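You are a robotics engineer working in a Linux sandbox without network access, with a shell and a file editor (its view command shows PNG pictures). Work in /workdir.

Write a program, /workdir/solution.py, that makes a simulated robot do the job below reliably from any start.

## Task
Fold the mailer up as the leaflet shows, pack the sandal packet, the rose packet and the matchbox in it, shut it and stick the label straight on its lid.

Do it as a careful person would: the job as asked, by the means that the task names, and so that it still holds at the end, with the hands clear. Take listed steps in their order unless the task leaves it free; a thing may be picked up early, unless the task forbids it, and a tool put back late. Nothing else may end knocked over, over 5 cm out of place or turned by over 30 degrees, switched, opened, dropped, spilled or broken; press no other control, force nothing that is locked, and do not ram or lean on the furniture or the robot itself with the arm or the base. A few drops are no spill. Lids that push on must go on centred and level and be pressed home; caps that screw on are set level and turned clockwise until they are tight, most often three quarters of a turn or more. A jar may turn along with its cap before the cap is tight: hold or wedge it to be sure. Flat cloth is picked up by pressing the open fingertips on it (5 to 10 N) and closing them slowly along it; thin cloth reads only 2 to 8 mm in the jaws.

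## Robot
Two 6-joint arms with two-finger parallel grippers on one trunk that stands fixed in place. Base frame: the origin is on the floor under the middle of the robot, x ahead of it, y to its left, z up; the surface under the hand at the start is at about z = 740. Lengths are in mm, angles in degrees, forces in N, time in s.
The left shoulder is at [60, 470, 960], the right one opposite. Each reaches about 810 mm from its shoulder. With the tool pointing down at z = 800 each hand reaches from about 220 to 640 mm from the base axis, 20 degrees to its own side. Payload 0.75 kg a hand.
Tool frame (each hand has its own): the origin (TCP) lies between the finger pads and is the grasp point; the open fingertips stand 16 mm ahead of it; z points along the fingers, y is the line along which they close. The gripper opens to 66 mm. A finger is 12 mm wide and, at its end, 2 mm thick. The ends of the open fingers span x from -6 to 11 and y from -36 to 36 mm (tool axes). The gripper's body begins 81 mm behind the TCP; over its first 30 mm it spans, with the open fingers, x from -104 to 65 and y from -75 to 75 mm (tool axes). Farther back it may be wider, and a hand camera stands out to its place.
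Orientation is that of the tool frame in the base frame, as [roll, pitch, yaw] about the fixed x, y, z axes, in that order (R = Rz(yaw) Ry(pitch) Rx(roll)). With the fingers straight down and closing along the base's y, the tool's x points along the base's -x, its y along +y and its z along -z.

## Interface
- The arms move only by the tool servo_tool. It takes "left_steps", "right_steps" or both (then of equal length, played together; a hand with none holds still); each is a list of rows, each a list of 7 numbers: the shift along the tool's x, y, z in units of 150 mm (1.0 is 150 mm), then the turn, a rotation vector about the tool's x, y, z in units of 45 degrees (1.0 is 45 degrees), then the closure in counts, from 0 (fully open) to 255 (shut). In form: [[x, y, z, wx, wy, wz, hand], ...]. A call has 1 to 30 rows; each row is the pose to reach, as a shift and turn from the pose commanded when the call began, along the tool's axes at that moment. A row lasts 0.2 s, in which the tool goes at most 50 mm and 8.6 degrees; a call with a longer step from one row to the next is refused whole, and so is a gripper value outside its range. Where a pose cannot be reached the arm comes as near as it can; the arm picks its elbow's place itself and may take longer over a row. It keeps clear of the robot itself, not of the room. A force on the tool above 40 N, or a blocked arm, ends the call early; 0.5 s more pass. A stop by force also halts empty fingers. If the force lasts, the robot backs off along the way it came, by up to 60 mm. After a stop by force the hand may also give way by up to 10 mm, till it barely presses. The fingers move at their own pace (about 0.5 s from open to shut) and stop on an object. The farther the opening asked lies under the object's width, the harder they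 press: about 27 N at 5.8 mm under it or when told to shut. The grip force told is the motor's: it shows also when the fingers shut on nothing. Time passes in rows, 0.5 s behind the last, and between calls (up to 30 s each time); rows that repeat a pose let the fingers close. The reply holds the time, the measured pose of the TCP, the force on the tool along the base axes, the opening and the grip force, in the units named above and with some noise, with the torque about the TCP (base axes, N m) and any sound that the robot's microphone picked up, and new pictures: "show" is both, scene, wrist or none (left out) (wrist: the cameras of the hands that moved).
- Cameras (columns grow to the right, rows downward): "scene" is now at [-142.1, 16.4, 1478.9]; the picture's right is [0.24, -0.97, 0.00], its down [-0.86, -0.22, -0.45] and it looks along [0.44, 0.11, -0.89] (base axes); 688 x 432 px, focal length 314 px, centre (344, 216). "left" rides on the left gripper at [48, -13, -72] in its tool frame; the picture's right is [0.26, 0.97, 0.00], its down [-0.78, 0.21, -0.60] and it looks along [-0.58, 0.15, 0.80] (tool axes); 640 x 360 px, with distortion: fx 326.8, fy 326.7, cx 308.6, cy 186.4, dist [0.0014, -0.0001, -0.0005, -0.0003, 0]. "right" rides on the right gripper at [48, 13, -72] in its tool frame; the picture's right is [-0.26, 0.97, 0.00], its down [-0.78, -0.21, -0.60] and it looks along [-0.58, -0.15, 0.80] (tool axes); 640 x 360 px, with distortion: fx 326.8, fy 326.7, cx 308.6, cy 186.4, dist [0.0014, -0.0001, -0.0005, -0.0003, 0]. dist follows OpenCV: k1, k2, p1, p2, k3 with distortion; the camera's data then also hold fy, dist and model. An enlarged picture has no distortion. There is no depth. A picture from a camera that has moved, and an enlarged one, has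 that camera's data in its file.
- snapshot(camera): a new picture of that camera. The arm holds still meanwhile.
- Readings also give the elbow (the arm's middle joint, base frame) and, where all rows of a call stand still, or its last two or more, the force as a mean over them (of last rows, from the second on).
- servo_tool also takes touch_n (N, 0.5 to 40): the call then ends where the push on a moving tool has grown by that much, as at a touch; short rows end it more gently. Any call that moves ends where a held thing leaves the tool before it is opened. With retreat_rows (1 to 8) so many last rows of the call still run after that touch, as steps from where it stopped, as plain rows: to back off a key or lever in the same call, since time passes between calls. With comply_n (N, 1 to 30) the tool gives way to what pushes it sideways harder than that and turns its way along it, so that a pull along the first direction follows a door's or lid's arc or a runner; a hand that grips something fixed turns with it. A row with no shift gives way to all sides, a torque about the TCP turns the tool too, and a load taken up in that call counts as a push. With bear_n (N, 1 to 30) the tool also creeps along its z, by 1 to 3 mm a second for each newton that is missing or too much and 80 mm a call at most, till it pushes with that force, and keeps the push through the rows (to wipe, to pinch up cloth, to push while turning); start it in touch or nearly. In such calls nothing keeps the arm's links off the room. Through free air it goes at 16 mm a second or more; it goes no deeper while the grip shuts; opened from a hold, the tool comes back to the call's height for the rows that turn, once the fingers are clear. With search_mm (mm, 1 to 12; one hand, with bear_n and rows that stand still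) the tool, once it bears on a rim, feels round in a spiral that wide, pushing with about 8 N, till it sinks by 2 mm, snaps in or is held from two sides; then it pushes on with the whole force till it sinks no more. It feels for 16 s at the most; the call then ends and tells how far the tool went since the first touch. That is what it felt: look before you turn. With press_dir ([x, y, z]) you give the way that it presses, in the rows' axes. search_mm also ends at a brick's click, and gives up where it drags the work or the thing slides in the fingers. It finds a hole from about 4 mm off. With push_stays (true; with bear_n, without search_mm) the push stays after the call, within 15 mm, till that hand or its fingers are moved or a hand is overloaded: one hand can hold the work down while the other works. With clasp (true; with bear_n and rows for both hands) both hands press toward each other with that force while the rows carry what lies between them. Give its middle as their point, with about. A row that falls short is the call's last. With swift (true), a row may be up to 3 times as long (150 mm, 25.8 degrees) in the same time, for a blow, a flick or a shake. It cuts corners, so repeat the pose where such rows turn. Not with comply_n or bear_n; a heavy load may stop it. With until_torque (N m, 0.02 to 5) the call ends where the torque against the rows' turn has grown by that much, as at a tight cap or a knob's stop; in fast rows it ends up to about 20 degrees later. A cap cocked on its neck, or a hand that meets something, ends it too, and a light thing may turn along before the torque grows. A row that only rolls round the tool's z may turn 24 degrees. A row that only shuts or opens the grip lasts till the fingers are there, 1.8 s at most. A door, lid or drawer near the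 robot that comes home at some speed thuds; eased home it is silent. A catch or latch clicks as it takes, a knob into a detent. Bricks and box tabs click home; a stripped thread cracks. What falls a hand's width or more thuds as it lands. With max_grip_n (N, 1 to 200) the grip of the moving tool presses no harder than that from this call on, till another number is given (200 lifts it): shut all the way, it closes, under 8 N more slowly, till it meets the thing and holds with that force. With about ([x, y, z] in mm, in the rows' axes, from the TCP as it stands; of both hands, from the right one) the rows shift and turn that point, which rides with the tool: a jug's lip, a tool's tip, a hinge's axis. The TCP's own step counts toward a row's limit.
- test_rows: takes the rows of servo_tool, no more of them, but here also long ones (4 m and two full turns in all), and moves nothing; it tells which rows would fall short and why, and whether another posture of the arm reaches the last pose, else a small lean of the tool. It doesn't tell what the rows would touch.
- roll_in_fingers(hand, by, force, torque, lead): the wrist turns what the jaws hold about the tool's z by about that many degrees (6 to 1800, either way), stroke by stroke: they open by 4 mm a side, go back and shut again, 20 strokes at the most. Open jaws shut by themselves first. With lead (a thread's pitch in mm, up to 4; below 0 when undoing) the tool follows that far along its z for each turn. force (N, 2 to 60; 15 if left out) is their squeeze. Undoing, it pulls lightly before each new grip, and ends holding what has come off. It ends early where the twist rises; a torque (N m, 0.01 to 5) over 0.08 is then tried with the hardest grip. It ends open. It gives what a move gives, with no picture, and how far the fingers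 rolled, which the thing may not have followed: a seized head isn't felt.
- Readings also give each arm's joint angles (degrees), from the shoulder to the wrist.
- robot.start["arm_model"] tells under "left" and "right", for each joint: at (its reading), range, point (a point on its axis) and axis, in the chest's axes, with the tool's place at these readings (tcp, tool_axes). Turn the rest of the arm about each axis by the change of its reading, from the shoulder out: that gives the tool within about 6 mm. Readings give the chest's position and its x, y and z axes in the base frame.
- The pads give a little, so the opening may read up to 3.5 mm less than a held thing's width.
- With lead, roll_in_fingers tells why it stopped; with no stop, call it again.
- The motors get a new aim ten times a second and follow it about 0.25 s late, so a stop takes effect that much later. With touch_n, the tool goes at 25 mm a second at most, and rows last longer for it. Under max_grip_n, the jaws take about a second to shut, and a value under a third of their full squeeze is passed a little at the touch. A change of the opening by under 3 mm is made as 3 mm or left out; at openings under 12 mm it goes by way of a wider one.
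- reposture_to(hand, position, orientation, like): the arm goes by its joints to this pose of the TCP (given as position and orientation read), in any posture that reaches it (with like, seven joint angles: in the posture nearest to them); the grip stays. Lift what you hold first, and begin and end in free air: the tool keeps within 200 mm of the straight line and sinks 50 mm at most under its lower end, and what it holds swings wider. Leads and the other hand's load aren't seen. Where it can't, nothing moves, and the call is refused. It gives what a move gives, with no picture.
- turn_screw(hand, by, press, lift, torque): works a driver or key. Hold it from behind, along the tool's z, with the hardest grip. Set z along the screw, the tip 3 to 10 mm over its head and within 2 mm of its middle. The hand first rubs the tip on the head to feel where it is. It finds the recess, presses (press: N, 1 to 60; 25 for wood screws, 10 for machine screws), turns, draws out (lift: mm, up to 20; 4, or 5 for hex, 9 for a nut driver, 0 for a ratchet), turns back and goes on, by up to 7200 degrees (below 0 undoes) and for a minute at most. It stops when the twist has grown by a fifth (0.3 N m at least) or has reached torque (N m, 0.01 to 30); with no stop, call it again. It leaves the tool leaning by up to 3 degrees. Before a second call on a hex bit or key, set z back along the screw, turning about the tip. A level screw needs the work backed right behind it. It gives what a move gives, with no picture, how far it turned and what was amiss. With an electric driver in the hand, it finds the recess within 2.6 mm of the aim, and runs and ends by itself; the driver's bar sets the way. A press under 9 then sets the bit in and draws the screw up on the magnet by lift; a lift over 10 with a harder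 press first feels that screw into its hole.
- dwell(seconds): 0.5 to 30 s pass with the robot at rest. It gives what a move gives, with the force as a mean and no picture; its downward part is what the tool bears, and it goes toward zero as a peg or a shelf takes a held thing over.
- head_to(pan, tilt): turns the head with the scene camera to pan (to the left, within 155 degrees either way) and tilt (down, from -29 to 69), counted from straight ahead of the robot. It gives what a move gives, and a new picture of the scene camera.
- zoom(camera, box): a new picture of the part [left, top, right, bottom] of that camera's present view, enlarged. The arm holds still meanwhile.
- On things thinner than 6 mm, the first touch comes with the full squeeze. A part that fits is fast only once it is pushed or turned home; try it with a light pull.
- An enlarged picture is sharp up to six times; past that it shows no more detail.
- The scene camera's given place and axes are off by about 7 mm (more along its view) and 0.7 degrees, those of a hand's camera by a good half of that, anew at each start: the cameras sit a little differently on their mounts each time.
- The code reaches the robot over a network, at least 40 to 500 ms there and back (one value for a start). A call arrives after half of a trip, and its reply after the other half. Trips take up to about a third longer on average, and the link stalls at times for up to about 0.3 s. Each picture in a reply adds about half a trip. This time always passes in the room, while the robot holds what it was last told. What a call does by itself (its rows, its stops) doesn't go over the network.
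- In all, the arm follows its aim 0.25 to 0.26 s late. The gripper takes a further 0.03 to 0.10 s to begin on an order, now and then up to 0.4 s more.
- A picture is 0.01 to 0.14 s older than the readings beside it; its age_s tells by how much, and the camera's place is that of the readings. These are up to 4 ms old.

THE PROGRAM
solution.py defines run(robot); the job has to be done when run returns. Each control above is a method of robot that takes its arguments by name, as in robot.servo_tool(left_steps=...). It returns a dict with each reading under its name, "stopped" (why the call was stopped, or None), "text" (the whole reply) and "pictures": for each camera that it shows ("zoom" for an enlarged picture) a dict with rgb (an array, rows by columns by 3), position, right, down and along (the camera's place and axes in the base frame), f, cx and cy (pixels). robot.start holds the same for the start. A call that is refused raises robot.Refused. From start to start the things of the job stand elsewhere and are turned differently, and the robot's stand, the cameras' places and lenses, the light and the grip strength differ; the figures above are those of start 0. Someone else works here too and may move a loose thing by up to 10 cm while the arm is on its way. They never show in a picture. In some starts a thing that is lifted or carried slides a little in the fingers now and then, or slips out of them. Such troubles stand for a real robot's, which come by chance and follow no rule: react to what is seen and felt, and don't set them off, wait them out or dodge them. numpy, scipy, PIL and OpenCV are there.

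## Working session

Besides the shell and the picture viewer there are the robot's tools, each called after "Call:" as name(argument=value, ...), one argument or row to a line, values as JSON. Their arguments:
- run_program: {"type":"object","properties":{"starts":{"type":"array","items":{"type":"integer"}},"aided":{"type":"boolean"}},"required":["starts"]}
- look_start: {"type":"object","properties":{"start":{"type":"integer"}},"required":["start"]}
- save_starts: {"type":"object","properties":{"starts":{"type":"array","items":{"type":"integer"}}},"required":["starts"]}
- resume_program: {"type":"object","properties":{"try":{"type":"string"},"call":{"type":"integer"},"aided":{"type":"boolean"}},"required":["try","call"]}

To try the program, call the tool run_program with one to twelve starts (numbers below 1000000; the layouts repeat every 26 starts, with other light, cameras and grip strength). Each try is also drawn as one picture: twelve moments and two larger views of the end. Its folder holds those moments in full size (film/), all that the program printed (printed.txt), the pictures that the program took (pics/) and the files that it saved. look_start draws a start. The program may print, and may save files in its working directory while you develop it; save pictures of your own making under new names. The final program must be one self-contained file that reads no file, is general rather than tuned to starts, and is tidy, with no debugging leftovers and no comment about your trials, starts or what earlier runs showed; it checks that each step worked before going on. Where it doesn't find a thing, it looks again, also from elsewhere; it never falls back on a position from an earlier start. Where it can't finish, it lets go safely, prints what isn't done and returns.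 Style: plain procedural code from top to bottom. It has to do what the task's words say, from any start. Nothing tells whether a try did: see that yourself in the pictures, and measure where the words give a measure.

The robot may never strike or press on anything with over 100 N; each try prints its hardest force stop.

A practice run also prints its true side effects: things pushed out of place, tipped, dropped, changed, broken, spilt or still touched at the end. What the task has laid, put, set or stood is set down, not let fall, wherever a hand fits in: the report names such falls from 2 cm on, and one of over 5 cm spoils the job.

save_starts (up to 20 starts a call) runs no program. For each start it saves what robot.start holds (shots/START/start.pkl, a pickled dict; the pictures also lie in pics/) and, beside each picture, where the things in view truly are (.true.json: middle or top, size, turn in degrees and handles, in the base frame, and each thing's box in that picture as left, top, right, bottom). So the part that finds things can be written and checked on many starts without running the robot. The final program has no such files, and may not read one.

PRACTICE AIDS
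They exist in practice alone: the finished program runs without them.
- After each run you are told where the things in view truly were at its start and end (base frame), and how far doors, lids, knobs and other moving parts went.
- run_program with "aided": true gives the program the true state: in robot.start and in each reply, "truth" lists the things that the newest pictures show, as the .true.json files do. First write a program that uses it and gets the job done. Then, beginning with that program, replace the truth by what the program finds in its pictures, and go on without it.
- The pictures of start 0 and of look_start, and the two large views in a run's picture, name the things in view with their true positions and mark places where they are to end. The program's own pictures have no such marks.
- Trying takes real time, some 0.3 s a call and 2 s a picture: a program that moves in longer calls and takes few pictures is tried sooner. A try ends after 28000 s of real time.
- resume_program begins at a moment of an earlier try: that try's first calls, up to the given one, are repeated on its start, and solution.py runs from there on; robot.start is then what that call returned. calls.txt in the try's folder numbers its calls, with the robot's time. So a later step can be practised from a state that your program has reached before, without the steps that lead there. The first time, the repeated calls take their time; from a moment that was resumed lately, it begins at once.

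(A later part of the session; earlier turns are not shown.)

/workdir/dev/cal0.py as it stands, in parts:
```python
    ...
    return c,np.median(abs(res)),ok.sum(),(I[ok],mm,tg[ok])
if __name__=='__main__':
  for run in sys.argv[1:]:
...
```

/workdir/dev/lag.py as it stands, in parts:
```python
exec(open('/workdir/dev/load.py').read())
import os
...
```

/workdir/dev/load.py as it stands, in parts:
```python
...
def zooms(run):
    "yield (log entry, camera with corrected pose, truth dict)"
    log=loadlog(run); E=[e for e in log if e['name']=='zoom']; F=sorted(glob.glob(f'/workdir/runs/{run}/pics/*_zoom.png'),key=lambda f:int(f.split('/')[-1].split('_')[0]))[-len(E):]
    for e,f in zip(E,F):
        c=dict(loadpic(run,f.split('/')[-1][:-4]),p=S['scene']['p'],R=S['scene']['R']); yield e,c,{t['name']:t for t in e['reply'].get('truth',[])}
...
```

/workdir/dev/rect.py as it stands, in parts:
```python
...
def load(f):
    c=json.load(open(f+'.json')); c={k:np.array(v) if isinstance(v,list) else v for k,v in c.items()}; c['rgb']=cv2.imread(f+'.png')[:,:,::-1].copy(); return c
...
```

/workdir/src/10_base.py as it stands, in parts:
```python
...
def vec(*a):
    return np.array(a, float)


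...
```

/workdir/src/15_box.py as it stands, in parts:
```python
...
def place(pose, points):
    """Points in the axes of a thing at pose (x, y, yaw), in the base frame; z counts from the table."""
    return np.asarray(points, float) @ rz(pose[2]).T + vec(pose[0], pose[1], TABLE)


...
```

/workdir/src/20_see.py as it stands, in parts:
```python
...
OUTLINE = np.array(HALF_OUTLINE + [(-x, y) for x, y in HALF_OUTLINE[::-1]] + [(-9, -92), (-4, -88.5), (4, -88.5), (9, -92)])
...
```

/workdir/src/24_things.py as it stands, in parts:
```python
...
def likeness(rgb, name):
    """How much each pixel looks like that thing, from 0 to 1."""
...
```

```bash
cd /workdir && cat src/50_shut.py src/60_label.py dev/harness.py dev/common.py dev/build.py dev/dry.py dev/last.sh dev/load.py dev/e30.py
```

```text
# ---------------------------------------------------------------- the lid

HELD_LID = -7


def on_lid(x, along, lid=HELD_LID):
    """A point in the lid's plane, so far from its hinge, in the mailer's axes."""
    return folded("lid", {**S["angles"], "lid": lid}, (x, 99 + along, CARD / 2))


def lid_push(force):
    return way(*unit(on_lid(0, 0) - on_lid(0, 50))) * force


def hold_lid(hand):
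    """Pinch the upright lid from above and press the tray to the table by it."""
    s = -SIDE[hand]
    R = leaning((0.65 * s, 0, 1), (0, 1, 0), (s, 0, 0))
    pose = tip_at(at(*on_lid(20 * s, 84, -3)), R)
    swing(hand, shifted(pose, -R[:, 2] * 90), 34, max_grip_n=200)
    move(hand, [pose], step=12, rest=2)
    move(hand, [pose], opening=0, rest=3)
    pose = tip_at(at(*on_lid(20 * s, 84)), turn(way(1, 0, 0) * HELD_LID) @ R)
    move(hand, [pose, (*pose, lid_push(10))], step=4, rest=1)
    note(state(hand))


def withdraw(hand, opening, distance):
    """Ease off, open, and draw the fingers straight back."""
    pose = aim_of(hand)
    move(hand, [pose], step=4)
    move(hand, [pose], opening=opening, rest=2, max_grip_n=200)
    move(hand, [shifted(pose, -pose[1][:, 2] * distance)], step=15)


def crease_wing(hand, last=152):
    """Sweep a wing of the held lid in with the closed fingertips, far past square."""
    s = -SIDE[hand]

    def pose(wing, off=0.0, up=0.0):
        spot = folded(hand + " wing", {**S["angles"], "lid": HELD_LID, hand + " wing": wing}, (s * 106, 171, -4 - off))
        R = leaning((s * 0.5, -0.4 * np.clip((wing - 60) / 80, 0, 1), 1), (0, 1, 0), (-s, 0, 0))
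        return tip_at(at(*spot) + UP * up, R)

    swing(hand, shifted(pose(0, 22), way(s * 50, 0, 30)), 0, max_grip_n=200)
    move(hand, [pose(0, 22), pose(0, 5)], step=10)
    for part in (np.linspace(0, 75, 6), np.linspace(90, last, 5)):
        move(hand, [(*pose(w), way(-s * sin(w), -cos(w), 0) * 1.4) for w in part], step=6, rest=1)
        note(state(hand)); close('wing', zs=(0, 200))
    wait(8)
    move(hand, [pose(w) for w in (130, 110, 90)] + [pose(75, 10), pose(75, 60, 30)], step=12)


def turn_tuck():
    """Take the tuck flap by its faces and turn it forward about its crease, leaning on the lid meanwhile."""
    def pose(tuck, lid):
        a, b = folded("tuck", {**S["angles"], "lid": lid, "tuck": tuck}, [(30, 212, CARD / 2), (30, 222, CARD / 2)])
        return tip_at(at(*a), leaning(b - a, np.cross(b - a, (1, 0, 0)), (-1, 0, 0)))

    start = pose(0, S["angles"]["lid"])
    swing("right", shifted(start, UP * 50), 36, max_grip_n=200)
    move("right", [start], step=10, rest=2)
    move("right", [start], opening=0, rest=3)
    move("right", [(*start, -UP * 7)], step=4)
    note(state("right")); close('tuck', zs=(0, 200))
    for part in (np.linspace(10, 60, 6), np.linspace(70, 100, 4)):
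        move("right", [(*pose(tuck, max(HELD_LID, -3 - tuck / 4)), way(0, -0.1, -1) * 7) for tuck in part], step=8, rest=1)
        note(state("right")); close('tuck', zs=(0, 200))


def corner_row(lid, tuck, lean, sideways, reach, push, wider=0.0):
    """A row in which the left fingertips pinch lid and tuck flap from outside, the front one so far from their crease."""
    creases = {**S["angles"], "lid": lid, "tuck": tuck}
    front = folded("tuck", creases, (-15, 198 + reach, 0))
    normal, closing, back = vec(0, cos(lid), sin(lid)), vec(0, cos(lean), sin(lean)), vec(0, -sin(lean), cos(lean))
    opening = (folded("lid", creases, (-15, 150, 0)) - front) @ normal / (closing @ normal)
    R = leaning(back - vec(tan(sideways), 0, 0), closing, (1, 0, 0))
    tips = at(*(front + closing * (opening - wider) / 2 + back * 5 * abs(sin(sideways))))
    return joints_for("left", *tip_at(tips, R)), counts(opening + wider), way(0, *push)


def take_corner():
    """Take the tuck flap over with the left hand: one finger behind the lid, the other rolling the flap down."""
    def row(tuck, push=0.0):
        return corner_row(HELD_LID, tuck, -15, 37, 33, (0, -push))

    start = forward("left", row(100)[0] + S["offset"]["left"])
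    swing("left", shifted(start, way(-40, 0, 65)), 44, max_grip_n=200)
    move("left", [shifted(start, UP * 14), shifted(start, UP * 3)], step=8)
    play({"left": [row(100)] * 2 + [row(103, 1)] * 2})
    note(state("left")); close('tuck', zs=(0, 200))
    withdraw("right", 14, 55)
    play({"left": [row(tuck, 1.5) for tuck in np.linspace(106, 125, 7)]})
    note(state("left")); close('tuck', zs=(0, 200))
    move("right", [shifted(aim_of("right"), way(130, 0, 70))], step=30)


def lower_lid():
    """Lower the lid with its tuck flap pinched in, till the flap is well inside the front wall; let the flap go,
    and press the lid home with the rear finger."""
    def row(lid, wider=0.0):
        lean, sideways, reach = (np.interp(lid, (HELD_LID, 25, 73), ends) for ends in ((-15, 10, 40), (37, 15, -5), (33, 32, 27)))
        return corner_row(lid, 125, lean, sideways, reach, vec(sin(lid), -cos(lid)) * 1.5 - vec(cos(lid), sin(lid)) * 0.6, wider)

    for a, b in ((HELD_LID, 20), (20, 50), (50, 73)):
        play({"left": [row(lid) for lid in np.linspace(a, b, 12)]})
        note(state("left")); close('lid', zs=(0, 200))

    def pose(lid, lean, opening):
        R = leaning((0.1, -tan(lean), 1), (0, cos(lean), sin(lean)), (1, 0, 0))
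        return tip_at(at(*folded("lid", {**S["angles"], "lid": lid}, (-15, 198 - 24, 0))), R, way(0, 1, 0), opening)

    play({"left": [(joints_for("left", *pose(73, 40 - max(0, o - 36) / 2, o)), counts(o), -UP * 0.6) for o in (30, 36, 42, 48, 48, 48)]})
    note(state("left")); close('lid', zs=(0, 200))
    move("left", [(*pose(lid, lean, 48), -UP) for lid, lean in np.linspace((75, 30), (88, 15), 6)], step=5, rest=1)
    note(state("left")); close('lid', zs=(0, 200))
    for force in (2, 6, 10, 15, 20):
        move("left", [(*pose(90, 15, 48), -UP * force)], step=3, rest=1)
        note(state("left")); close('lid', zs=(0, 200))
        if clicked():
            break
    wait(5)
    let_go("left")


# ---------------------------------------------------------------- the label

LID_TOP = 49.0


def slide_shut_box(goal):
    R = leaning((-0.4, -0.2, 1), (1, 0, 0), (0, 1, 0))
    p, R = tip_at(at(0, -15, LID_TOP + 3), leaning((0, -0.3, 1), (1, 0, 0), (0, 1, 0)))
    swing("left", (p + UP * 60, R), 64, max_grip_n=200)
    move("left", [(p + UP * 8, R)], rest=1)
    move("left", [(p, R), (p, R, -UP * 4)], step=4, rest=1)
    start, change = S["box"], vec(*(goal - S["box"])[:2], wrap(goal[2] - S["box"][2]))
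    move("left", [(place(start + change * t, (0, 0, 0)) + rz(change[2] * t) @ (p - at(0, 0, 0)), rz(change[2] * t) @ R, -UP * 4)
                  for t in np.linspace(0.2, 1, 5)], step=8, rest=2)
    let_go("left")
    S["box"] = goal


def label_grasp(pose, hold, height, back=0.0):
    """TCP pose that holds the label's free end by its faces. hold is (half turns, pitch, turn about the upright)."""
    flip, pitch, yaw = hold
    R = rz(pose[2] + yaw) @ tool_axes(vec(0, cos(pitch), -sin(pitch)), UP) @ rz(180 * flip)
    return tip_at(place(pose, (0, -30 - back, height)), R)


def take_label(pose, hold):
    swing("left", label_grasp(pose, hold, FEEDER_TOP + 50, 45), 30, max_grip_n=200)
    move("left", [label_grasp(pose, hold, FEEDER_TOP, 35), label_grasp(pose, hold, FEEDER_TOP)], step=8, rest=2, show='both')
    note(state("left")); label_shot()
    move("left", [label_grasp(pose, hold, FEEDER_TOP)], opening=0, rest=4, show='both')
    note(state("left"), S['reply']['left_grasp_force']); label_shot()
    for height, back in ((85, 2), (100, 2), (120, 5), (150, 15)):
        move("left", [label_grasp(pose, hold, height, back)], step=4, rest=2, show='both')
        note(state("left")); label_shot()


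def lay_label(hold):
    spot = vec(*at(20, 0, 0)[:2], S["box"][2])

    def pose(slope, lift=0.0):
        return label_grasp(spot, hold, LID_TOP + 70 * sin(slope) + lift, 70 * (cos(slope) - 1))

    swing("left", pose(41, 40))
    move("left", [pose(41, 8)], step=8, rest=2, show='both')
    note(state("left")); label_shot()
    for slope in (41, 20, 5):
        move("left", [pose(slope)], step=3, rest=2, show='both')
        note(state("left")); label_shot()
    presser = leaning((0.75, 0.15, 1), (0, 1, 0), (1, 0, 0))
    press("right", 20, 14, presser, 24, 9, LID_TOP)
    note(state("right")); label_shot()
    R = pose(5)[1]
    ajar = shifted(pose(5), R[:, 1] * np.sign(R[2, 1]) * 4)
    move("left", [ajar], opening=10, rest=3, show='both')
    for back in (8, 16, 30):
        move("left", [shifted(ajar, way(0, -back, 0))], step=3, rest=1, show='both')
        note(state("left")); label_shot()
    move("left", [shifted(ajar, way(0, -30, 60))], show='both')
    park("left"); label_shot()
    let_go("right")
    park("right"); close('label',xs=(-90,90),ys=(-55,55),zs=(0,50)); note(truth().get('label'))
    for x in (0, 20, 40):
        for y in (18, -18):
            pose = tip_at(at(x, y, LID_TOP + corner_drop(presser)), presser)
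            swing("right", shifted(pose, UP * 15), 24)
            move("right", [pose, (*pose, -UP * 6), pose, shifted(pose, UP * 15)], step=5)
    let_go("right")


# ================= dev harness
import pickle, os, copy, time, traceback
np.set_printoptions(precision=1, suppress=True, linewidth=200)
LOG = []
def note(*a):
    with open('notes.txt', 'a') as f:
        print('[%d]' % S.get('calls', 0), *[round(float(x), 2) if isinstance(x, (float, np.floating)) else x for x in a], file=f)
SHORT = {'front wall':'F','back wall':'B','left front ear':'eLF','right front ear':'eRF','left back ear':'eLB','right back ear':'eRB','left outer wall':'oL','right outer wall':'oR','left wall top':'tL','right wall top':'tR','left inner wall':'iL','right inner wall':'iR','lid':'lid','tuck flap':'tuck','left lid wing':'wL','right lid wing':'wR'}
def truth(r=None):
    r = r or S.get('last') or S['reply']
    return {t['name']: t for t in r.get('truth', [])}
def angles(r=None):
    T = truth(r); m = T.get('mailer')
    return (('%s y%d t%d ' % ([int(x) for x in m['centre']], m['yaw'], m['tilt'])) if m else '') + ' '.join('%s=%d' % (v, round(T['mailer ' + k]['now'])) for k, v in SHORT.items() if 'mailer ' + k in T)
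class Spy:
    def __init__(s, robot): s.r = robot; s.start = robot.start; s.Refused = robot.Refused
    def __getattr__(s, name):
        f = getattr(s.r, name)
        def g(**k):
            try: r = f(**k)
            finally: S['calls'] = S.get('calls', 0) + 1
            S['last'] = r
            LOG.append(dict(n=S['calls'], name=name, args=k, stage=S.get('stage'), reply={a: b for a, b in r.items() if a != 'pictures'}, command=copy.deepcopy(S.get('command')), aim=copy.deepcopy(S.get('aim')), **{a: copy.deepcopy(S.get(a)) for a in ('push','grip','heading','box')}))
            if name == 'servo_tool':
                why = r['stopped'] or next((v for a, v in r.items() if 'out of reach' in a), None)
                if why and 'touch' not in why[:90]: note('  !!', why[:200])
                for a in r:
                    if 'sound' in a or 'heard' in a: note('  sound', a, r[a])
            return r
        return g
def checkpoint(name):
    S['stage'] = name
    note('== checkpoint', name, angles())
    pickle.dump({k: v for k, v in S.items() if k not in ('robot', 'last')}, open('ck_%d.pkl' % S['calls'], 'wb'))
def state(hand, pt=None):
    p, R = pose_of(hand); a, _ = aim_of(hand)
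    tip = p + R @ (TIP if pt is None else pt); b = S['box']
    return '%s tip %s lag %s F %s o%.1f' % (hand[0], rz(b[2]).T @ (tip - place(b, (0, 0, 0))), rz(b[2]).T @ (a - p), rz(b[2]).T @ vec(*S['reply'][hand + '_wrist_force']), S['reply'][hand + '_opening'])
def shot(tag='', wide=1.0):
    c = zoom_on(place(S['box'], [(x * wide, y * wide, z) for x in (-150, 150) for y in (-100, 130) for z in (0, 110)]))
    note('shot', tag, angles())
    return c
def run(robot):
    spy = Spy(robot)
    try:
        if RESUME:
            S.update(pickle.load(open(RESUME, 'rb'))); S['robot'] = spy; S['reply'] = robot.start if 'left_position' in robot.start else S['reply']
        else:
            begin(spy); S['calls'] = 0
        experiment()
    except Failed as e:
        note('FAILED', e); print('FAILED', e)
    except Exception:
        note(traceback.format_exc()); print(traceback.format_exc()[-600:])
    finally:
        pickle.dump(dict(log=LOG, S={k: v for k, v in S.items() if k not in ('robot', 'last')}), open('log.pkl', 'wb'))
LONG={'front':'front wall','back':'back wall','tuck':'tuck flap','lid':'lid',**{h+' '+a:h+' '+b for h in HANDS for a,b in (('front ear','front ear'),('back ear','back ear'),('outer','outer wall'),('top','wall top'),('inner','inner wall'),('wing','lid wing'))}}
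def ang(name):
    t=truth().get('mailer '+LONG[name]); return t['now'] if t else np.nan
def close(tag,xs=(-190,190),ys=(-110,150),zs=(0,120)):
    c=zoom_on([at(x,y,z) for x in xs for y in ys for z in zs]); note(tag,angles()); return c
def true_box():
    T=truth(); m=T['mailer']; x0=vec(m['centre'][0],m['centre'][1],m['yaw']); P=[(vec(0,0,0),vec(*m['centre']))]; A=[]
    for n,loc,ax in (('front wall',(0,-50.9,0),(-1,0,0)),('back wall',(0,50.9,0),(1,0,0)),('left outer wall',(-85.7,0,0),(0,1,0)),('right outer wall',(85.7,0,0),(0,-1,0))):
        t=T.get('mailer '+n)
        if t: P.append((vec(*loc),vec(*t['pivot']))); A.append((vec(*ax),vec(*t['axis'])))
    return least_squares(lambda x:np.concatenate([(place(x,a)-b)[:2] for a,b in P]+[(rz(x[2])@a-b)[:2]*100 for a,b in A]+[[x[2]-x0[2]]]),x0).x
def follow_truth():
    if 'mailer' not in truth(): note('no truth'); return
    S.setdefault('bias',S['box']-true_box()); S['box']=true_box()+S['bias']
    S.setdefault('angles',{}).update({n:ang(n) for n in LONG if ang(n)==ang(n)})
def mf(p): return rz(S['box'][2]).T@(p-at(0,0,0))
def true_good(n):
    t=truth().get(n); 
    if not t: return None
    return vec(t['centre'][0],t['centre'][1],t['yaw'])+vec(*S['bias'][:2],0)
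def goods_in_box():
    T=truth(); return {n[:4]:(mf(vec(*T[n]['centre']))+rz(S['box'][2]).T@vec(*S['bias'][:2],0)).round().tolist()+[round(wrap(T[n]['yaw']-S['box'][2],180)),T[n]['tilt']] for n in GOODS if n in T}
def label_shot(r=75):
    p=tip_of('left')+vec(30,0,-20); c=zoom_on([p+vec(x,y,0) for x in (-r,r) for y in (-r,r)]); t=truth().get('label'); note('label',t and (t['centre'],t['yaw'],t['tilt'],t['size'])); return c
def angles_now(): return angles()
def abbr(n): return ''.join(w[0] for w in n.split()) if ' ' in n else n
def seen_against_truth(doubts):
    T=truth(); o='%s '%S['box']
    if 'mailer' in T:
        S.setdefault('bias',S['box']-true_box()); e=S['box']-true_box()-S['bias']; e[2]=wrap(e[2])
        if abs(e).max()>1: o+='ERR%s '%e
        if T['mailer']['tilt']: o+='TILT%d '%T['mailer']['tilt']
    return o+' '.join('%s=%d%s'%(abbr(n),round(S['angles'][n]),'' if abs(ang(n)-S['angles'][n])<2 else '?' if ang(n)!=ang(n) else '(%d)'%ang(n)) for n in doubts if doubts[n]>2 or abs(ang(n)-S['angles'][n])>3)
def thing_against_truth(n,pose):
    t=truth().get(n)
    if pose is None or not t: return pose
    e=pose-vec(*t['centre'][:2],t['yaw']); e[2]=wrap(e[2],180); return '%s err %s'%(pose,e)
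import sys,glob,os
# build.py exp.py [run call]
src=''.join(open(f).read() for f in sorted(glob.glob('/workdir/src/*.py')))
res=None
if len(sys.argv)>2:
    res=f'/workdir/runs/{sys.argv[2]}/ck_{sys.argv[3]}.pkl'; assert os.path.exists(res),res
open('/workdir/solution.py','w').write(src+open('/workdir/dev/harness.py').read()+open('/workdir/dev/common.py').read()+f'\nRESUME={res!r}\n'+open(sys.argv[1]).read())
compile(open('/workdir/solution.py').read(),'s','exec')
# dry.py : run the built solution.py against a perfect fake robot; report joint limits and clearances
import sys,pickle,builtins
src=open('/workdir/solution.py').read(); exec(src)
S.update(pickle.load(open(RESUME,'rb')))
if len(sys.argv)>1: S['box']=vec(*map(float,sys.argv[1:4])); S.pop('bias',None)
def spheres(hand,q,grip):
    p,R=forward(hand,q+S['offset'][hand]); o=66*(1-grip/255); L=[]
    for s in (1,-1):
        for t in (0.25,.5,.75,1): L.append(('finger',(1,s*(o/2+8*t),16-70*t),2+14*t))
        for y in (20,55):
            for z in (-85,-110): L.append(('bar',(0,s*y,z),22))
    L+=[('d405',(-82,0,-100),28),('cam',(50,-13*SIDE[hand],-78),14)]+[('body',(0,0,z),33) for z in (-130,-170,-200)]
    return [(n,p+R@vec(*c),r) for n,c,r in L]
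def boxdist(c,lo,hi): return np.linalg.norm(np.maximum(0,np.maximum(vec(*lo)-c,c-vec(*hi))))
seen=set()
def warn(key,*a):
    import inspect
    st=[f'{f.function}:{f.lineno-src.count(chr(10),0,src.index("RESUME=")) if f.lineno>src.count(chr(10),0,src.index("RESUME=")) else f.lineno}' for f in inspect.stack()[2:] if f.function not in('<module>','move','swing')]
    k=(key,tuple(st))
    if k not in seen: seen.add(k); print('<'.join(st),key,*a)
def play(rows,show='none',**o):
    rows=paced({h:led(h,p) for h,p in rows.items()}); n=max(len(r) for r in rows.values()); worst={}
    def bad(key,v,*a):
        if key not in worst or v<worst[key][0]: worst[key]=(round(float(v),1),*a)
    for k in range(n):
        for h,path in rows.items():
            r=path[min(k,len(path)-1)]; q=r['command']
            a,b=forward(h,S['command'][h]),forward(h,q)
            if np.linalg.norm(a[0]-b[0])>49 or np.linalg.norm(turn_of(a[1].T@b[1]))>8.5: bad(h+' step',0,k)
            for name,v in r.items(): S[name][h]=v
            m=np.minimum(q-JOINT_LOW,JOINT_HIGH-q); m[2]=q[2]-20; m[4]=q[4]-6
            if m.min()<3: bad(h+' joint%d'%m.argmin(),m.min(),q.round(0))
        sp={h:spheres(h,S['aim'][h],S['grip'][h]) for h in HANDS}
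        for n1,c1,r1 in sp['left']:
            for n2,c2,r2 in sp['right']:
                d=np.linalg.norm(c1-c2)-r1-r2
                if d<12: bad('hands',d,n1,n2)
        for h in rows:
            for n1,c,r in sp[h]:
                if n1!='finger' and c[2]-r<TABLE+10: bad(h+' table',c[2]-r-TABLE,n1)
                for nm,lo,hi in (('plate',(-200,-600,0),(190,600,830)),('pots',(255,-600,0),(405,-238,785)),('feeder',(340,170,0),(640,440,820)),('feeder2',(270,230,0),(640,440,820))):
                    d=boxdist(c,lo,hi)-r
                    if d<3: bad(h+' '+nm,d,n1)
                if S.get('watch') and n1!='finger':
                    loc=mf(c)
                    for nm in S['watch']:
                        P=folded(nm,S['angles'],[(x,y,.75) for x,y in PANELS[nm][3]]); nrm=unit(np.cross(P[1]-P[0],P[-1]-P[0])); u=unit(P[1]-P[0]); v=np.cross(nrm,u)
                        e=-cv2.pointPolygonTest(np.c_[(P-P[0])@u,(P-P[0])@v].astype(np.float32),(float((loc-P[0])@u),float((loc-P[0])@v)),True)
                        d=np.hypot(max(e,0),(loc-P[0])@nrm)-r
                        if d<3: bad(h+' '+nm,d,n1)
    for k,v in worst.items(): warn(k,*v)
    fake()
def fake():
    r={'stopped':None}
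    for h in HANDS:
        p,R=forward(h,S['aim'][h]); r.update({h+'_position':p,h+'_orientation':Rotation.from_matrix(R).as_euler('xyz',degrees=True),h+'_opening':66*(1-S['grip'][h]/255),h+'_grasp_force':9,h+'_wrist_force':[0,0,0]})
    S['reply']=r
for f in 'label_shot zoom_on note close checkpoint follow_truth wait calibrate shot'.split(): globals()[f]=lambda *a,**k:None
def angles(r=None): return ''
def ang(n): return np.nan
S.setdefault('angles',{}); DRY=True
fake(); experiment(); print('dry run done')
#!/bin/bash
# last.sh [cols scale n kind] : print notes of the last run, tile its pictures into view/a.png
cd /workdir; R=$(ls -d runs/* | tail -1); cut -c1-220 $R/notes.txt | sed -E "${F:-}"
Z=$(ls $R/pics/*_${4:-zoom}.png 2>/dev/null | tail -${3:-12}); [ -n "$Z" ] && python3 dev/tile.py view/a.png ${1:-3} ${2:-0.7} $Z
import glob,pickle,sys
for f in sorted(glob.glob('/workdir/src/*.py')): exec(open(f).read())
np.set_printoptions(precision=2,suppress=True,linewidth=200)
def note(*a): print(*a)
def loadlog(run):
    d=pickle.load(open(f'/workdir/runs/{run}/log.pkl','rb')); S.update(d['S']); return d['log']
def loadpic(run,name):
    import json
    f=f'/workdir/runs/{run}/pics/{name}'; c=json.load(open(f+'.json')); c['rgb']=cv2.imread(f+'.png')[:,:,::-1].copy(); return camera_of(c)
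def jac(h,q):
    p,R=forward(h,q); J=np.zeros((6,6))
    for j in range(6):
        d=np.zeros(6); d[j]=.01; p2,R2=forward(h,q+d); J[:3,j]=(p2-p)/1000/np.radians(.01); J[3:,j]=turn_of(R2@R.T)/.01
    return J
exec(open('/workdir/dev/common.py').read())
def zooms(run):
    "yield (log entry, camera with corrected pose, truth dict)"
    log=loadlog(run); E=[e for e in log if e['name']=='zoom']; F=sorted(glob.glob(f'/workdir/runs/{run}/pics/*_zoom.png'),key=lambda f:int(f.split('/')[-1].split('_')[0]))[-len(E):]
    for e,f in zip(E,F):
        c=dict(loadpic(run,f.split('/')[-1][:-4]),p=S['scene']['p'],R=S['scene']['R']); yield e,c,{t['name']:t for t in e['reply'].get('truth',[])}
def true_angles(T): return {n:T['mailer '+l]['now'] for n,l in LONG.items() if 'mailer '+l in T}
def experiment():
    calibrate(); look(); note('bias',S.get('bias'))
    S['label']=find_on_table('label')
    for n in GOODS: S['goods'][n]=find_on_table(n)
    find_clutter(); checkpoint('seen')
    S['robot'].head_to(pan=150,tilt=0)
```

```bash
cd /workdir && for i in 17 18 19 23 24 25 26 27 28; do echo "--- e$i"; cat dev/e$i.py; done; python3 - <<'E'
import pickle
L=pickle.load(open('dev/layouts.pkl','rb'))
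print(type(L), len(L))
x=L[0]
print(x.keys() if isinstance(x,dict) else x[:3])
for k in x:
    if 'mailer ' not in k: print(k, x[k])
E
```

```text
--- e17
def experiment():
    S['watch']=['lid','tuck','left wing','right wing']
    move('right',[shifted(aim_of('right'),way(70,-10,40))])
    ok=roll_side('right'); checkpoint('rolled')
    if not ok and 'DRY' not in globals(): note(click_side('right')); return
    move('right',[side_grasp('right',16)],opening=20,rest=2,max_grip_n=15)
    leave_ears('left')
    move('right',[side_grasp('right',16)],opening=0,rest=5,max_grip_n=15)
    park('left'); close('one side',zs=(0,200)); follow_truth(); checkpoint('one side')
    pry('left',(-185,-22),(-1,0,0),47,(0,-1,0),28,force=8,hold=3); checkpoint('side pried')
    raise_side('left'); checkpoint('side up')
    ok=roll_side('left'); checkpoint('rolled')
    if not ok: note(click_side('left'))
    for h in HANDS:
        move(h,[aim_of(h)],opening=24,rest=2,max_grip_n=200)
    for h in HANDS: move(h,[shifted(aim_of(h),way(0,-10,70))])
    park(*HANDS); close('two sides',zs=(0,200)); follow_truth(); checkpoint('two sides')
--- e18
def experiment():
    S['watch']=['lid','tuck','left wing','right wing','right inner']
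    S['angles'].update({'right outer':52,'right top':5,'right inner':10})
    park('left'); pinch_front_wall('right'); note(state('right')); close('pinched', zs=(0,200)); follow_truth(); checkpoint('pinched')
    stand_walls('left'); close('held', zs=(0, 200))
    move('right',[aim_of('right')],step=4,rest=1)
    move('right',[aim_of('right')],opening=24,rest=2,max_grip_n=200)
    move('right',[shifted(aim_of('right'),way(0,-15,80))],show='both')
    close('free', zs=(0,200)); wait(10); close('free', zs=(0,200)); follow_truth(); checkpoint('held')
--- e19
def experiment():
    S['watch']=['lid','tuck','left wing','right wing']; S['angles'].update(front=88,back=88)
    close('goods',xs=(-100,330),ys=(-110,280))
    P={n:true_good(n) for n in GOODS} if 'DRY' not in globals() else dict(zip(GOODS,(vec(479,-261,126),vec(578,-277,-85),vec(311,-288,-100))))
    for n in GOODS:
        if n=='matchbox': spread_packets()
        pack(n,P[n]); close(n); note(goods_in_box())
    move('right',[shifted(aim_of('right'),way(200,-10,20))],step=30); park('right'); close('packed',zs=(0,200)); follow_truth(); note(goods_in_box()); checkpoint('packed')
--- e23
def experiment():
    S['watch']=['lid','left wing','right wing']
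    roll_tuck(); park(*HANDS); S['angles'].update(lid=-1,tuck=94); close('creased',zs=(0,200)); follow_truth(); checkpoint('creased')
    S['watch']=[]
    if abs(S['box'][1]+28)>40: return
    lower_lid(); close('shut'); park(*HANDS); close('shut',zs=(0,200)); follow_truth(); checkpoint('shut')
--- e24
def experiment():
    S['watch']=['lid','left wing','right wing']
    turn_tuck(); take_corner(); S['watch']=[]; park('right'); checkpoint('corner')
    lower_lid(); close('shut'); park(*HANDS); close('shut',zs=(0,200)); follow_truth(); checkpoint('shut')
--- e25
def experiment():
    R = leaning((-0.3, 0, 1), (1, 0, 0), (0, 1, 0))
    def pose(z): return tip_at(at(0, -36, z + 1.5), R)
    swing('left', pose(120), 0)
    move('left', [pose(70)], rest=1)
    for z in (58, 54, 50):
        move('left', [(*pose(z), -UP*1.5)], step=3, rest=1); note(state('left')); close('lid', zs=(0, 200))
    for force in (4, 8, 12, 16):
        move('left', [(*pose(49), -UP * force)], step=3, rest=1)
        note(state("left")); close('lid', zs=(0, 200))
        if clicked(): break
    wait(3); let_go('left'); park('left'); close('shut'); wait(20); close('shut'); follow_truth(); checkpoint('shut')
    note({k:v for k,v in truth().items() if k in ('label','mailer lid','mailer tuck flap','mailer') or 'place' in k})
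    note(list(truth()))
--- e26
def experiment():
    L=vec(575,231,815)
    zoom_on([L+vec(x,y,z) for x in (-70,70) for y in (-70,70) for z in (-75,0)])
    zoom_on([vec(700,y,z) for y in (-160,20) for z in (740,850)])
    close('lid',xs=(-90,90),ys=(-55,55),zs=(0,50))
    for along,closing,d in (((1,0.1,-0.35),(0,1,0),130),((0.5,-1,-0.3),(1,0.5,0),120),((0.4,0,-1),(0,1,0),60)):
        R=tool_axes(vec(*along),vec(*closing))
        if R[2,0]<0 and along[2]>-.9: R=R@rz(180)
        look=R@vec(-0.58,0.15,0.8); p=L-look*(d+110)-R@vec(48,-13,-72)
        note(p, joints_for('left',p,R), reachable('left',p,R))
        if reachable('left',p,R) and p[2]>835:
            swing('left',(p,R),66); move('left',[(p,R)],rest=2,show='wrist'); park('left')
--- e27
def experiment():
    slide_shut_box(vec(410,20,-90)); park('left'); close('slid'); follow_truth(); note(S['box']); checkpoint('slid')
    take_label(vec(575,231,-82),(1,35,0)); checkpoint('label')
--- e28
def experiment():
    lay_label((1,35,0)); park('right'); close('label',xs=(-90,90),ys=(-55,55),zs=(0,50)); note(truth().get('label')); follow_truth(); checkpoint('laid')
<class 'dict'> 26
dict_keys(['mailer', 'sandal packet', 'mailer inside', 'rose packet', 'matchbox', 'label', 'green pot', 'mailer right inner wall', 'mailer left outer wall', 'mailer left wall top', 'mailer left front ear', 'mailer right wall top', 'mailer left inner wall', 'mailer right front ear', 'mailer right outer wall', 'mailer left back ear'])
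mailer {'name': 'mailer', 'centre': [388.0, -16.0, 741.0], 'size': [171.0, 102.0, 2.0], 'yaw': -81.0, 'tilt': 0, 'foot_top_z': [740.0, 742.0], 'box': [69, -1, 259, 91]}
sandal packet {'name': 'sandal packet', 'centre': [306.0, -178.0, 752.0], 'size': [38.0, 70.0, 22.0], 'yaw': 137.0, 'tilt': 2, 'foot_top_z': [740.0, 764.0]}
rose packet {'name': 'rose packet', 'centre': [537.0, -114.0, 753.0], 'size': [38.0, 70.0, 22.0], 'yaw': -162.0, 'tilt': 2, 'foot_top_z': [740.0, 765.0]}
matchbox {'name': 'matchbox', 'centre': [643.0, -188.0, 748.0], 'size': [37.0, 56.0, 17.0], 'yaw': 65.0, 'tilt': 0, 'foot_top_z': [740.0, 757.0], 'box': [4, 207, 32, 222]}
label {'name': 'label', 'centre': [423.0, 334.0, 815.0], 'size': [60.0, 80.0, 0.0], 'yaw': -70.0, 'tilt': 0, 'foot_top_z': [815.0, 816.0], 'box': [464, 141, 531, 200]}
green pot {'name': 'green pot', 'centre': [330.0, -310.0, 762.0], 'size': [44.0, 44.0, 44.0], 'yaw': -90.0, 'tilt': 0, 'foot_top_z': [740.0, 784.0]}
```

```bash
cd /workdir && cat runs/066_start*/notes.txt | cut -c1-200 | grep -v calibrated | head -60; ls runs/066_start1 runs/066_start1/pics | head -60
```

```text
[25] look 0.96 [354.4  -4.4 -78.5] 
[25] bias [3.4 0.6 0.5]
[27] label (np.float64(1.0), [np.float64(0.15), np.float64(0.34), np.float64(0.36), np.float64(1.0)]) [488.  288.   90.5] err [1.  2.  0.5]
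[29] sandal packet (np.float64(0.7261904761904762), [np.float64(0.32), np.float64(0.38), np.float64(0.73)]) [ 307.6 -262.    -9.8] err [ 5.6  1.  -1.8]
[31] rose packet (np.float64(0.9166666666666666), [np.float64(0.25), np.float64(0.42), np.float64(0.92)]) [ 581.  -242.8  126.7] err [ 4.   3.2 -0.3]
[33] matchbox (np.float64(0.9714285714285714), [np.float64(0.23), np.float64(0.97)]) [ 416.8 -232.4   70.4] err [4.8 1.6 0.4]
[34] == checkpoint seen [351, -5, 741] y-79 t0 iL=0
[25] look 0.87 [353.3   0.  -89.7] 
[25] bias [-1.7  1.   0.3]
[27] label (np.float64(0.9891304347826086), [0.0, np.float64(0.16), np.float64(0.34), np.float64(0.99)]) [432.8 296.4 113.7] err [-2.2  0.4 -0.3]
[29] sandal packet (np.float64(0.5), [np.float64(0.24), np.float64(0.26), np.float64(0.5)]) [ 397.6 -174.4   66.5] err [-2.4  0.6  0.5]
[31] rose packet (np.float64(0.8928571428571429), [np.float64(0.27), np.float64(0.88), np.float64(0.89)]) [ 489.7 -200.6   84.3] err [-3.3  0.4 -0.7]
[33] matchbox (np.float64(0.7), [np.float64(0.7)]) [ 533.7 -113.3   63.2] err [-2.3  0.7  0.2]
[34] == checkpoint seen [355, -1, 741] y-90 t0 
[25] look 0.96 [369.9  34.2 -70.6] 
[25] bias [-2.1  4.2  0.4]
[27] label (np.float64(1.0), [np.float64(0.23), np.float64(0.32), np.float64(0.32), np.float64(1.0)]) [531.5 241.7 122.4] err [-4.5  4.7  0.4]
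[29] sandal packet (np.float64(0.6190476190476191), [np.float64(0.31), np.float64(0.36), np.float64(0.62)]) [ 524.  -148.9   59. ] err [-1.   6.1  2. ]
[31] rose packet (np.float64(1.0), [np.float64(0.27), np.float64(0.37), np.float64(1.0)]) [ 366.9 -254.2   38. ] err [-0.1  4.8  1. ]
[33] matchbox (np.float64(0.6857142857142857), [0.0, np.float64(0.69)]) [ 568.2 -258.3   27.1] err [-0.8  5.7  0.1]
[34] == checkpoint seen [372, 30, 741] y-71 t0 tL=0 iL=0
[25] look 0.83 [ 345.6   92.7 -120.2] 
[25] bias [ 2.6  1.7 -0.2]
[27] label (np.float64(1.0), [np.float64(0.16), np.float64(0.29), np.float64(0.35), np.float64(1.0)]) [466.7 268.7 126.6] err [ 2.7  1.7 -0.4]
[29] sandal packet (np.float64(0.5357142857142857), [np.float64(0.17), np.float64(0.2), np.float64(0.27), np.float64(0.54)]) [ 482.6 -105.9  117.7] err [ 3.6  2.1 -1.3]
[31] rose packet (np.float64(1.0), [np.float64(0.26), np.float64(0.36), np.float64(1.0)]) [ 390.  -231.4  102.7] err [ 3.   1.6 -0.3]
[33] matchbox (np.float64(0.5), [np.float64(0.5)]) [578.2 -70.4 155.7] err [1.2 2.6 0.7]
[34] == checkpoint seen [343, 91, 741] y-120 t0 eLF=0
[25] look 0.81 [387.4  90.2  20.2] 
[25] bias [5.4 0.2 0.2]
[27] label (np.float64(1.0), [np.float64(0.26), np.float64(0.35), np.float64(0.36), np.float64(1.0)]) [454.5 284.7  94.6] err [3.5 0.7 0.6]
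[29] sandal packet (np.float64(0.7023809523809523), [np.float64(0.18), np.float64(0.2), np.float64(0.35), np.float64(0.7)]) [500.6 -79.2  -3.3] err [ 6.6  1.8 -0.3]
[31] rose packet (np.float64(1.0), [np.float64(0.64), np.float64(0.99), np.float64(1.0)]) [ 580.1 -187.5   77. ] err [6.1 2.5 1. ]
[33] matchbox (np.float64(0.6714285714285714), [np.float64(0.21), np.float64(0.67)]) [574.5  11.3  49.3] err [4.5 1.3 0.3]
[34] == checkpoint seen [382, 90, 741] y20 t0 lid=0 tuck=0
runs/066_start1:
calls.txt
ck_34.pkl
film
film.png
log.pkl
notes.txt
pics
printed.txt
solution.py

runs/066_start1/pics:
000_left.json
000_left.png
000_right.json
000_right.png
000_scene.json
000_scene.png
002_scene.json
002_scene.png
003_zoom.json
003_zoom.png
004_zoom.json
004_zoom.png
005_left.json
005_left.png
007_left.json
007_left.png
008_left.json
008_left.png
010_left.json
010_left.png
013_left.json
013_left.png
016_left.json
016_left.png
019_right.json
019_right.png
020_right.json
020_right.png
022_right.json
022_right.png
024_right.json
024_right.png
027_right.json
027_right.png
030_right.json
030_right.png
033_zoom.json
033_zoom.png
034_zoom.json
034_zoom.png
035_zoom.json
035_zoom.png
036_zoom.json
036_zoom.png
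037_zoom.json
037_zoom.png
038_zoom.json
038_zoom.png
```

```bash
cd /workdir && cat > dev/plan_view.py <<'E'
exec(open('/workdir/dev/load.py').read())
L=pickle.load(open('/workdir/dev/layouts.pkl','rb'))
def canvas(sc=0.42):
    W,H=int(1000*sc),int(560*sc); im=np.full((H,W,3),255,np.uint8)
    def px(p): p=np.atleast_2d(p); return np.round(np.c_[(480-p[:,1])*sc,(760-p[:,0])*sc]).astype(np.int32)
    def poly(pose,pts,col,fill=False,th=1):
        P=px(place(pose,np.c_[np.array(pts,float)[:,:2],np.zeros(len(pts))]))
        cv2.fillPoly(im,[P],col) if fill else cv2.polylines(im,[P],True,col,th,cv2.LINE_AA)
    def rect(pose,s,col,fill=True,sh=(0,0)): poly(pose,[(x*s[0]/2+sh[0],y*s[1]/2+sh[1]) for x,y in((-1,-1),(1,-1),(1,1),(-1,1))],col,fill)
    for x in range(200,800,100): cv2.line(im,tuple(px(vec(x,480))[0]),tuple(px(vec(x,-520))[0]),(225,225,225))
    for y in range(-500,500,100): cv2.line(im,tuple(px(vec(200,y))[0]),tuple(px(vec(760,y))[0]),(225,225,225) if y else (160,160,160))
    return im,px,poly,rect
def tp(t): return vec(*t['centre'][:2],t['yaw'])
def draw(k):
    T=L[k]; im,px,poly,rect=canvas()
    poly(tp(T['mailer']),OUTLINE,(120,170,210),True)
    rect(tp(T['label']),(120,118),(150,150,150),sh=(0,42)); rect(tp(T['label']),(60,80),(0,0,0),False)
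    for n,t in T.items():
        if n.startswith('mailer') or n=='label': continue
        col={'sandal packet':(0,110,255),'rose packet':(180,100,255),'matchbox':(0,220,230)}.get(n,(0,140,0))
        rect(tp(t),t['size'],col)
    c=tuple(px(vec(60,-470))[0]); cv2.circle(im,c,int(590*.42),(255,0,0)); cv2.circle(im,tuple(px(vec(60,470))[0]),int(590*.42),(0,0,255))
    cv2.putText(im,str(k),(5,18),0,0.6,(0,0,0),2); cv2.rectangle(im,(0,0),im.shape[1::-1],(0,0,0))
    return im,px,poly,rect
def sheet(ims,cols,f):
    ims=ims+[ims[0]*0+255]*(-len(ims)%cols); cv2.imwrite(f,np.vstack([np.hstack(ims[i:i+cols]) for i in range(0,len(ims),cols)]))
if __name__=='__main__':
    sheet([draw(k)[0] for k in range(26)],4,'/workdir/view/a.png')
    print(sorted({(n,tuple(t['size'])) for T in L.values() for n,t in T.items() if not n.startswith('mailer')}))
E
python3 dev/plan_view.py
```

```text
[('gift box', (174.0, 121.0, 75.0)), ('green pot', (44.0, 44.0, 44.0)), ('label', (60.0, 80.0, 0.0)), ('label feeder', (120.0, 118.0, 75.0)), ('long divider', (155.0, 3.0, 34.0)), ('matchbox', (37.0, 56.0, 17.0)), ('purple pot', (44.0, 44.0, 44.0)), ('red pot', (44.0, 44.0, 44.0)), ('rose packet', (38.0, 70.0, 22.0)), ('sandal packet', (38.0, 70.0, 22.0)), ('short divider', (102.0, 3.0, 34.0))]
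```

View /workdir/view/a.png

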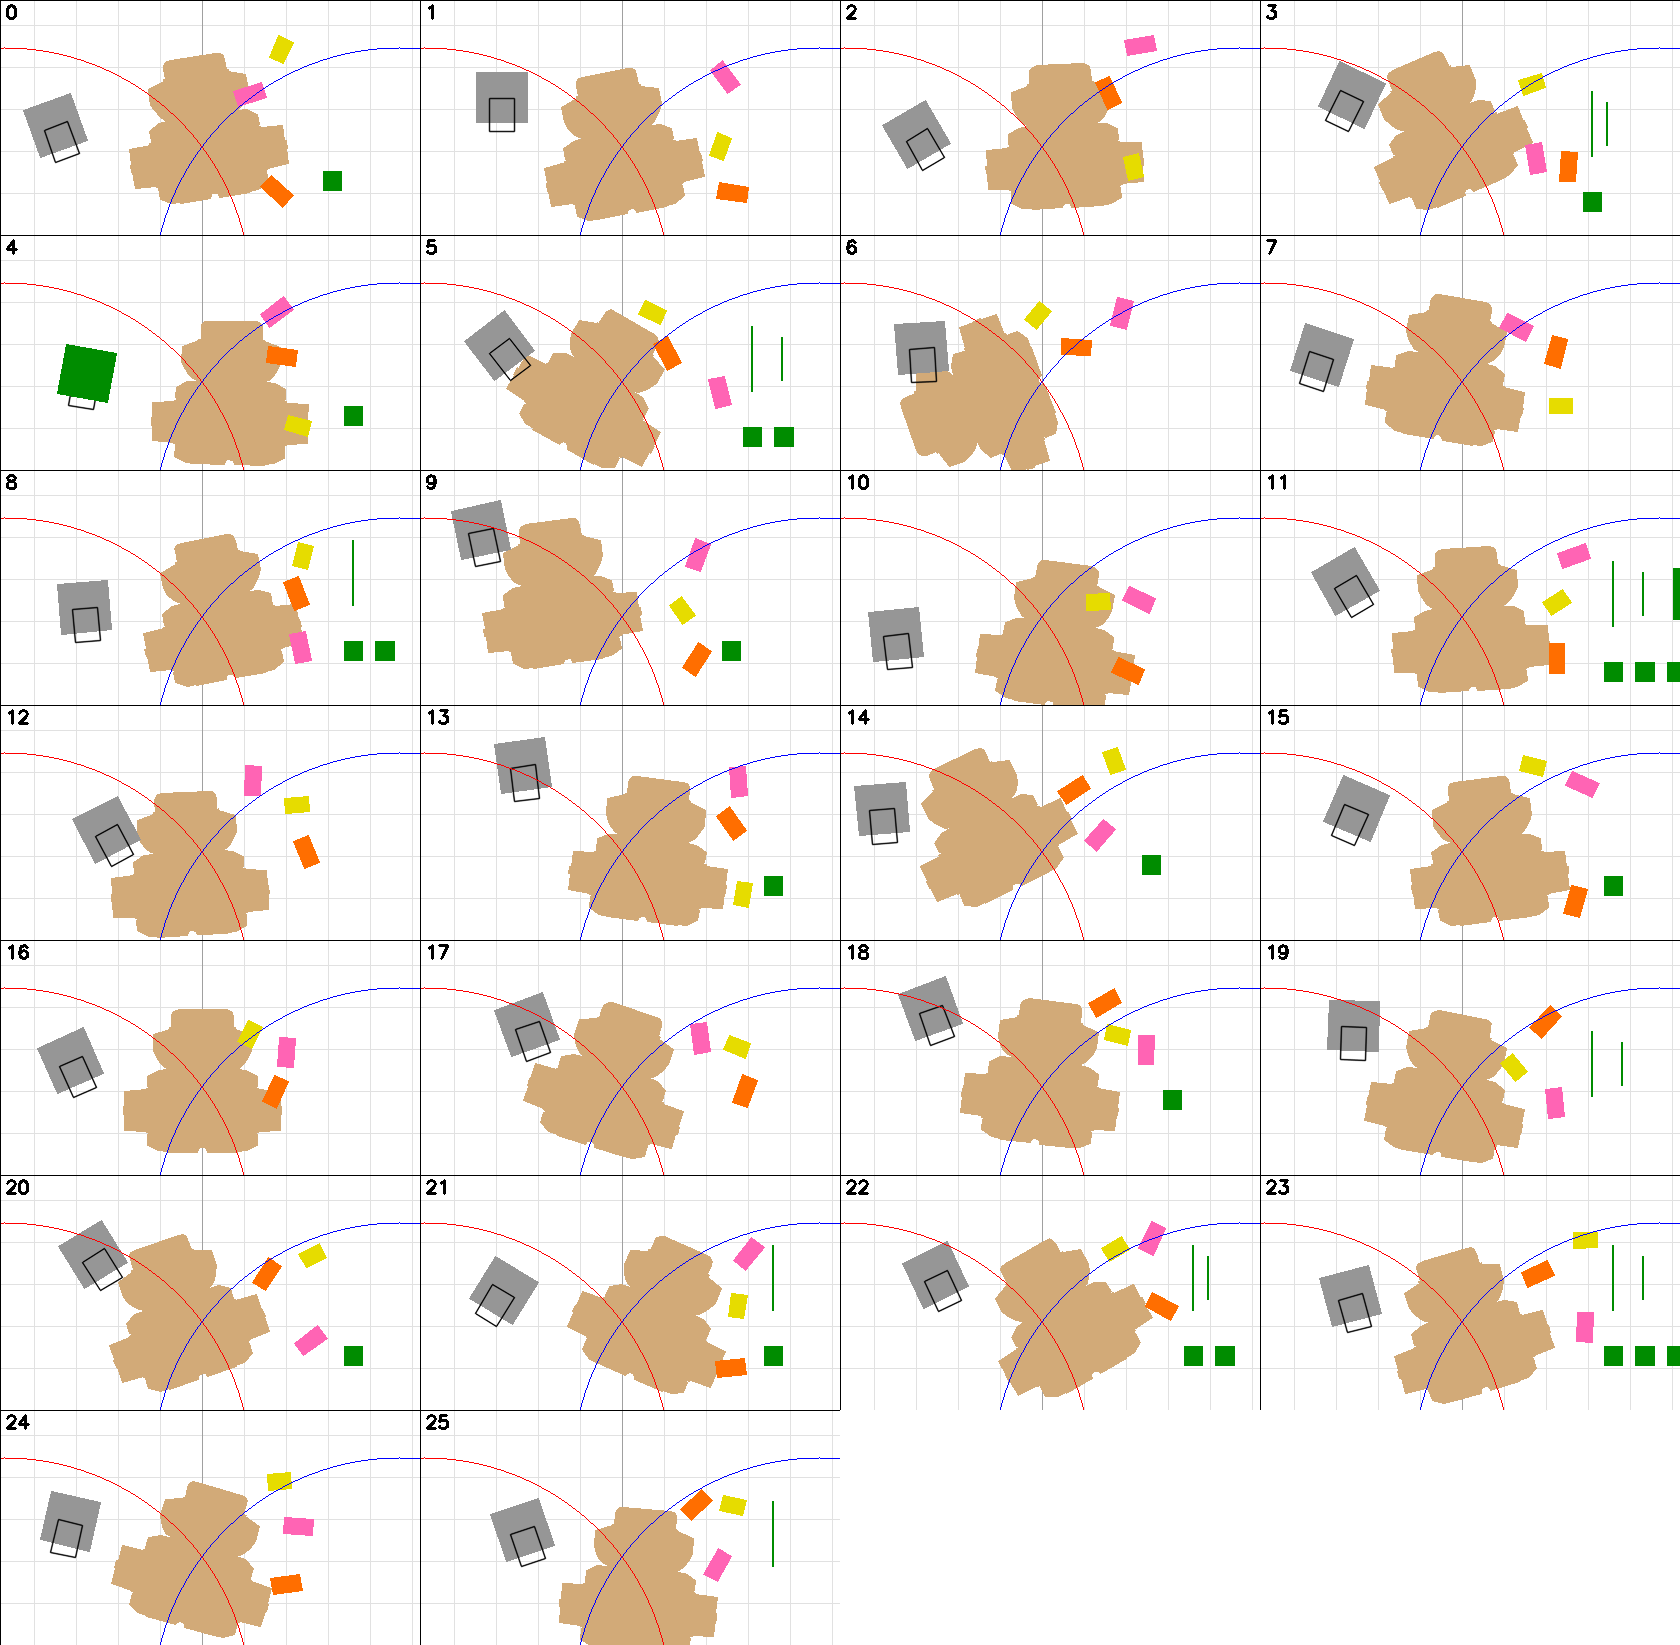

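```bash
cd /workdir && cat > /tmp/t2.py <<'E'
exec(open('/workdir/dev/load.py').read())
ims=[]
for st in (1,5,6,16,20):
    Z=list(zooms(f'066_start{st}'))
    for k,n in ((-6,'sandal packet'),(-2,'matchbox'),(-8,'label')):
        e,c,T=Z[k]
        im=c['rgb'][:,130:560]; lk=(likeness(c['rgb'],n)[:,130:560,None]*255).repeat(3,2).astype(np.uint8)
        ims.append(cv2.resize(np.hstack([im,lk]),None,fx=.6,fy=.6,interpolation=cv2.INTER_AREA))
cv2.imwrite('/workdir/view/a.png',np.vstack([np.hstack(ims[i:i+3]) for i in range(0,15,3)])[:,:,::-1])
E
python3 /tmp/t2.py
```

```text
(no output)
```

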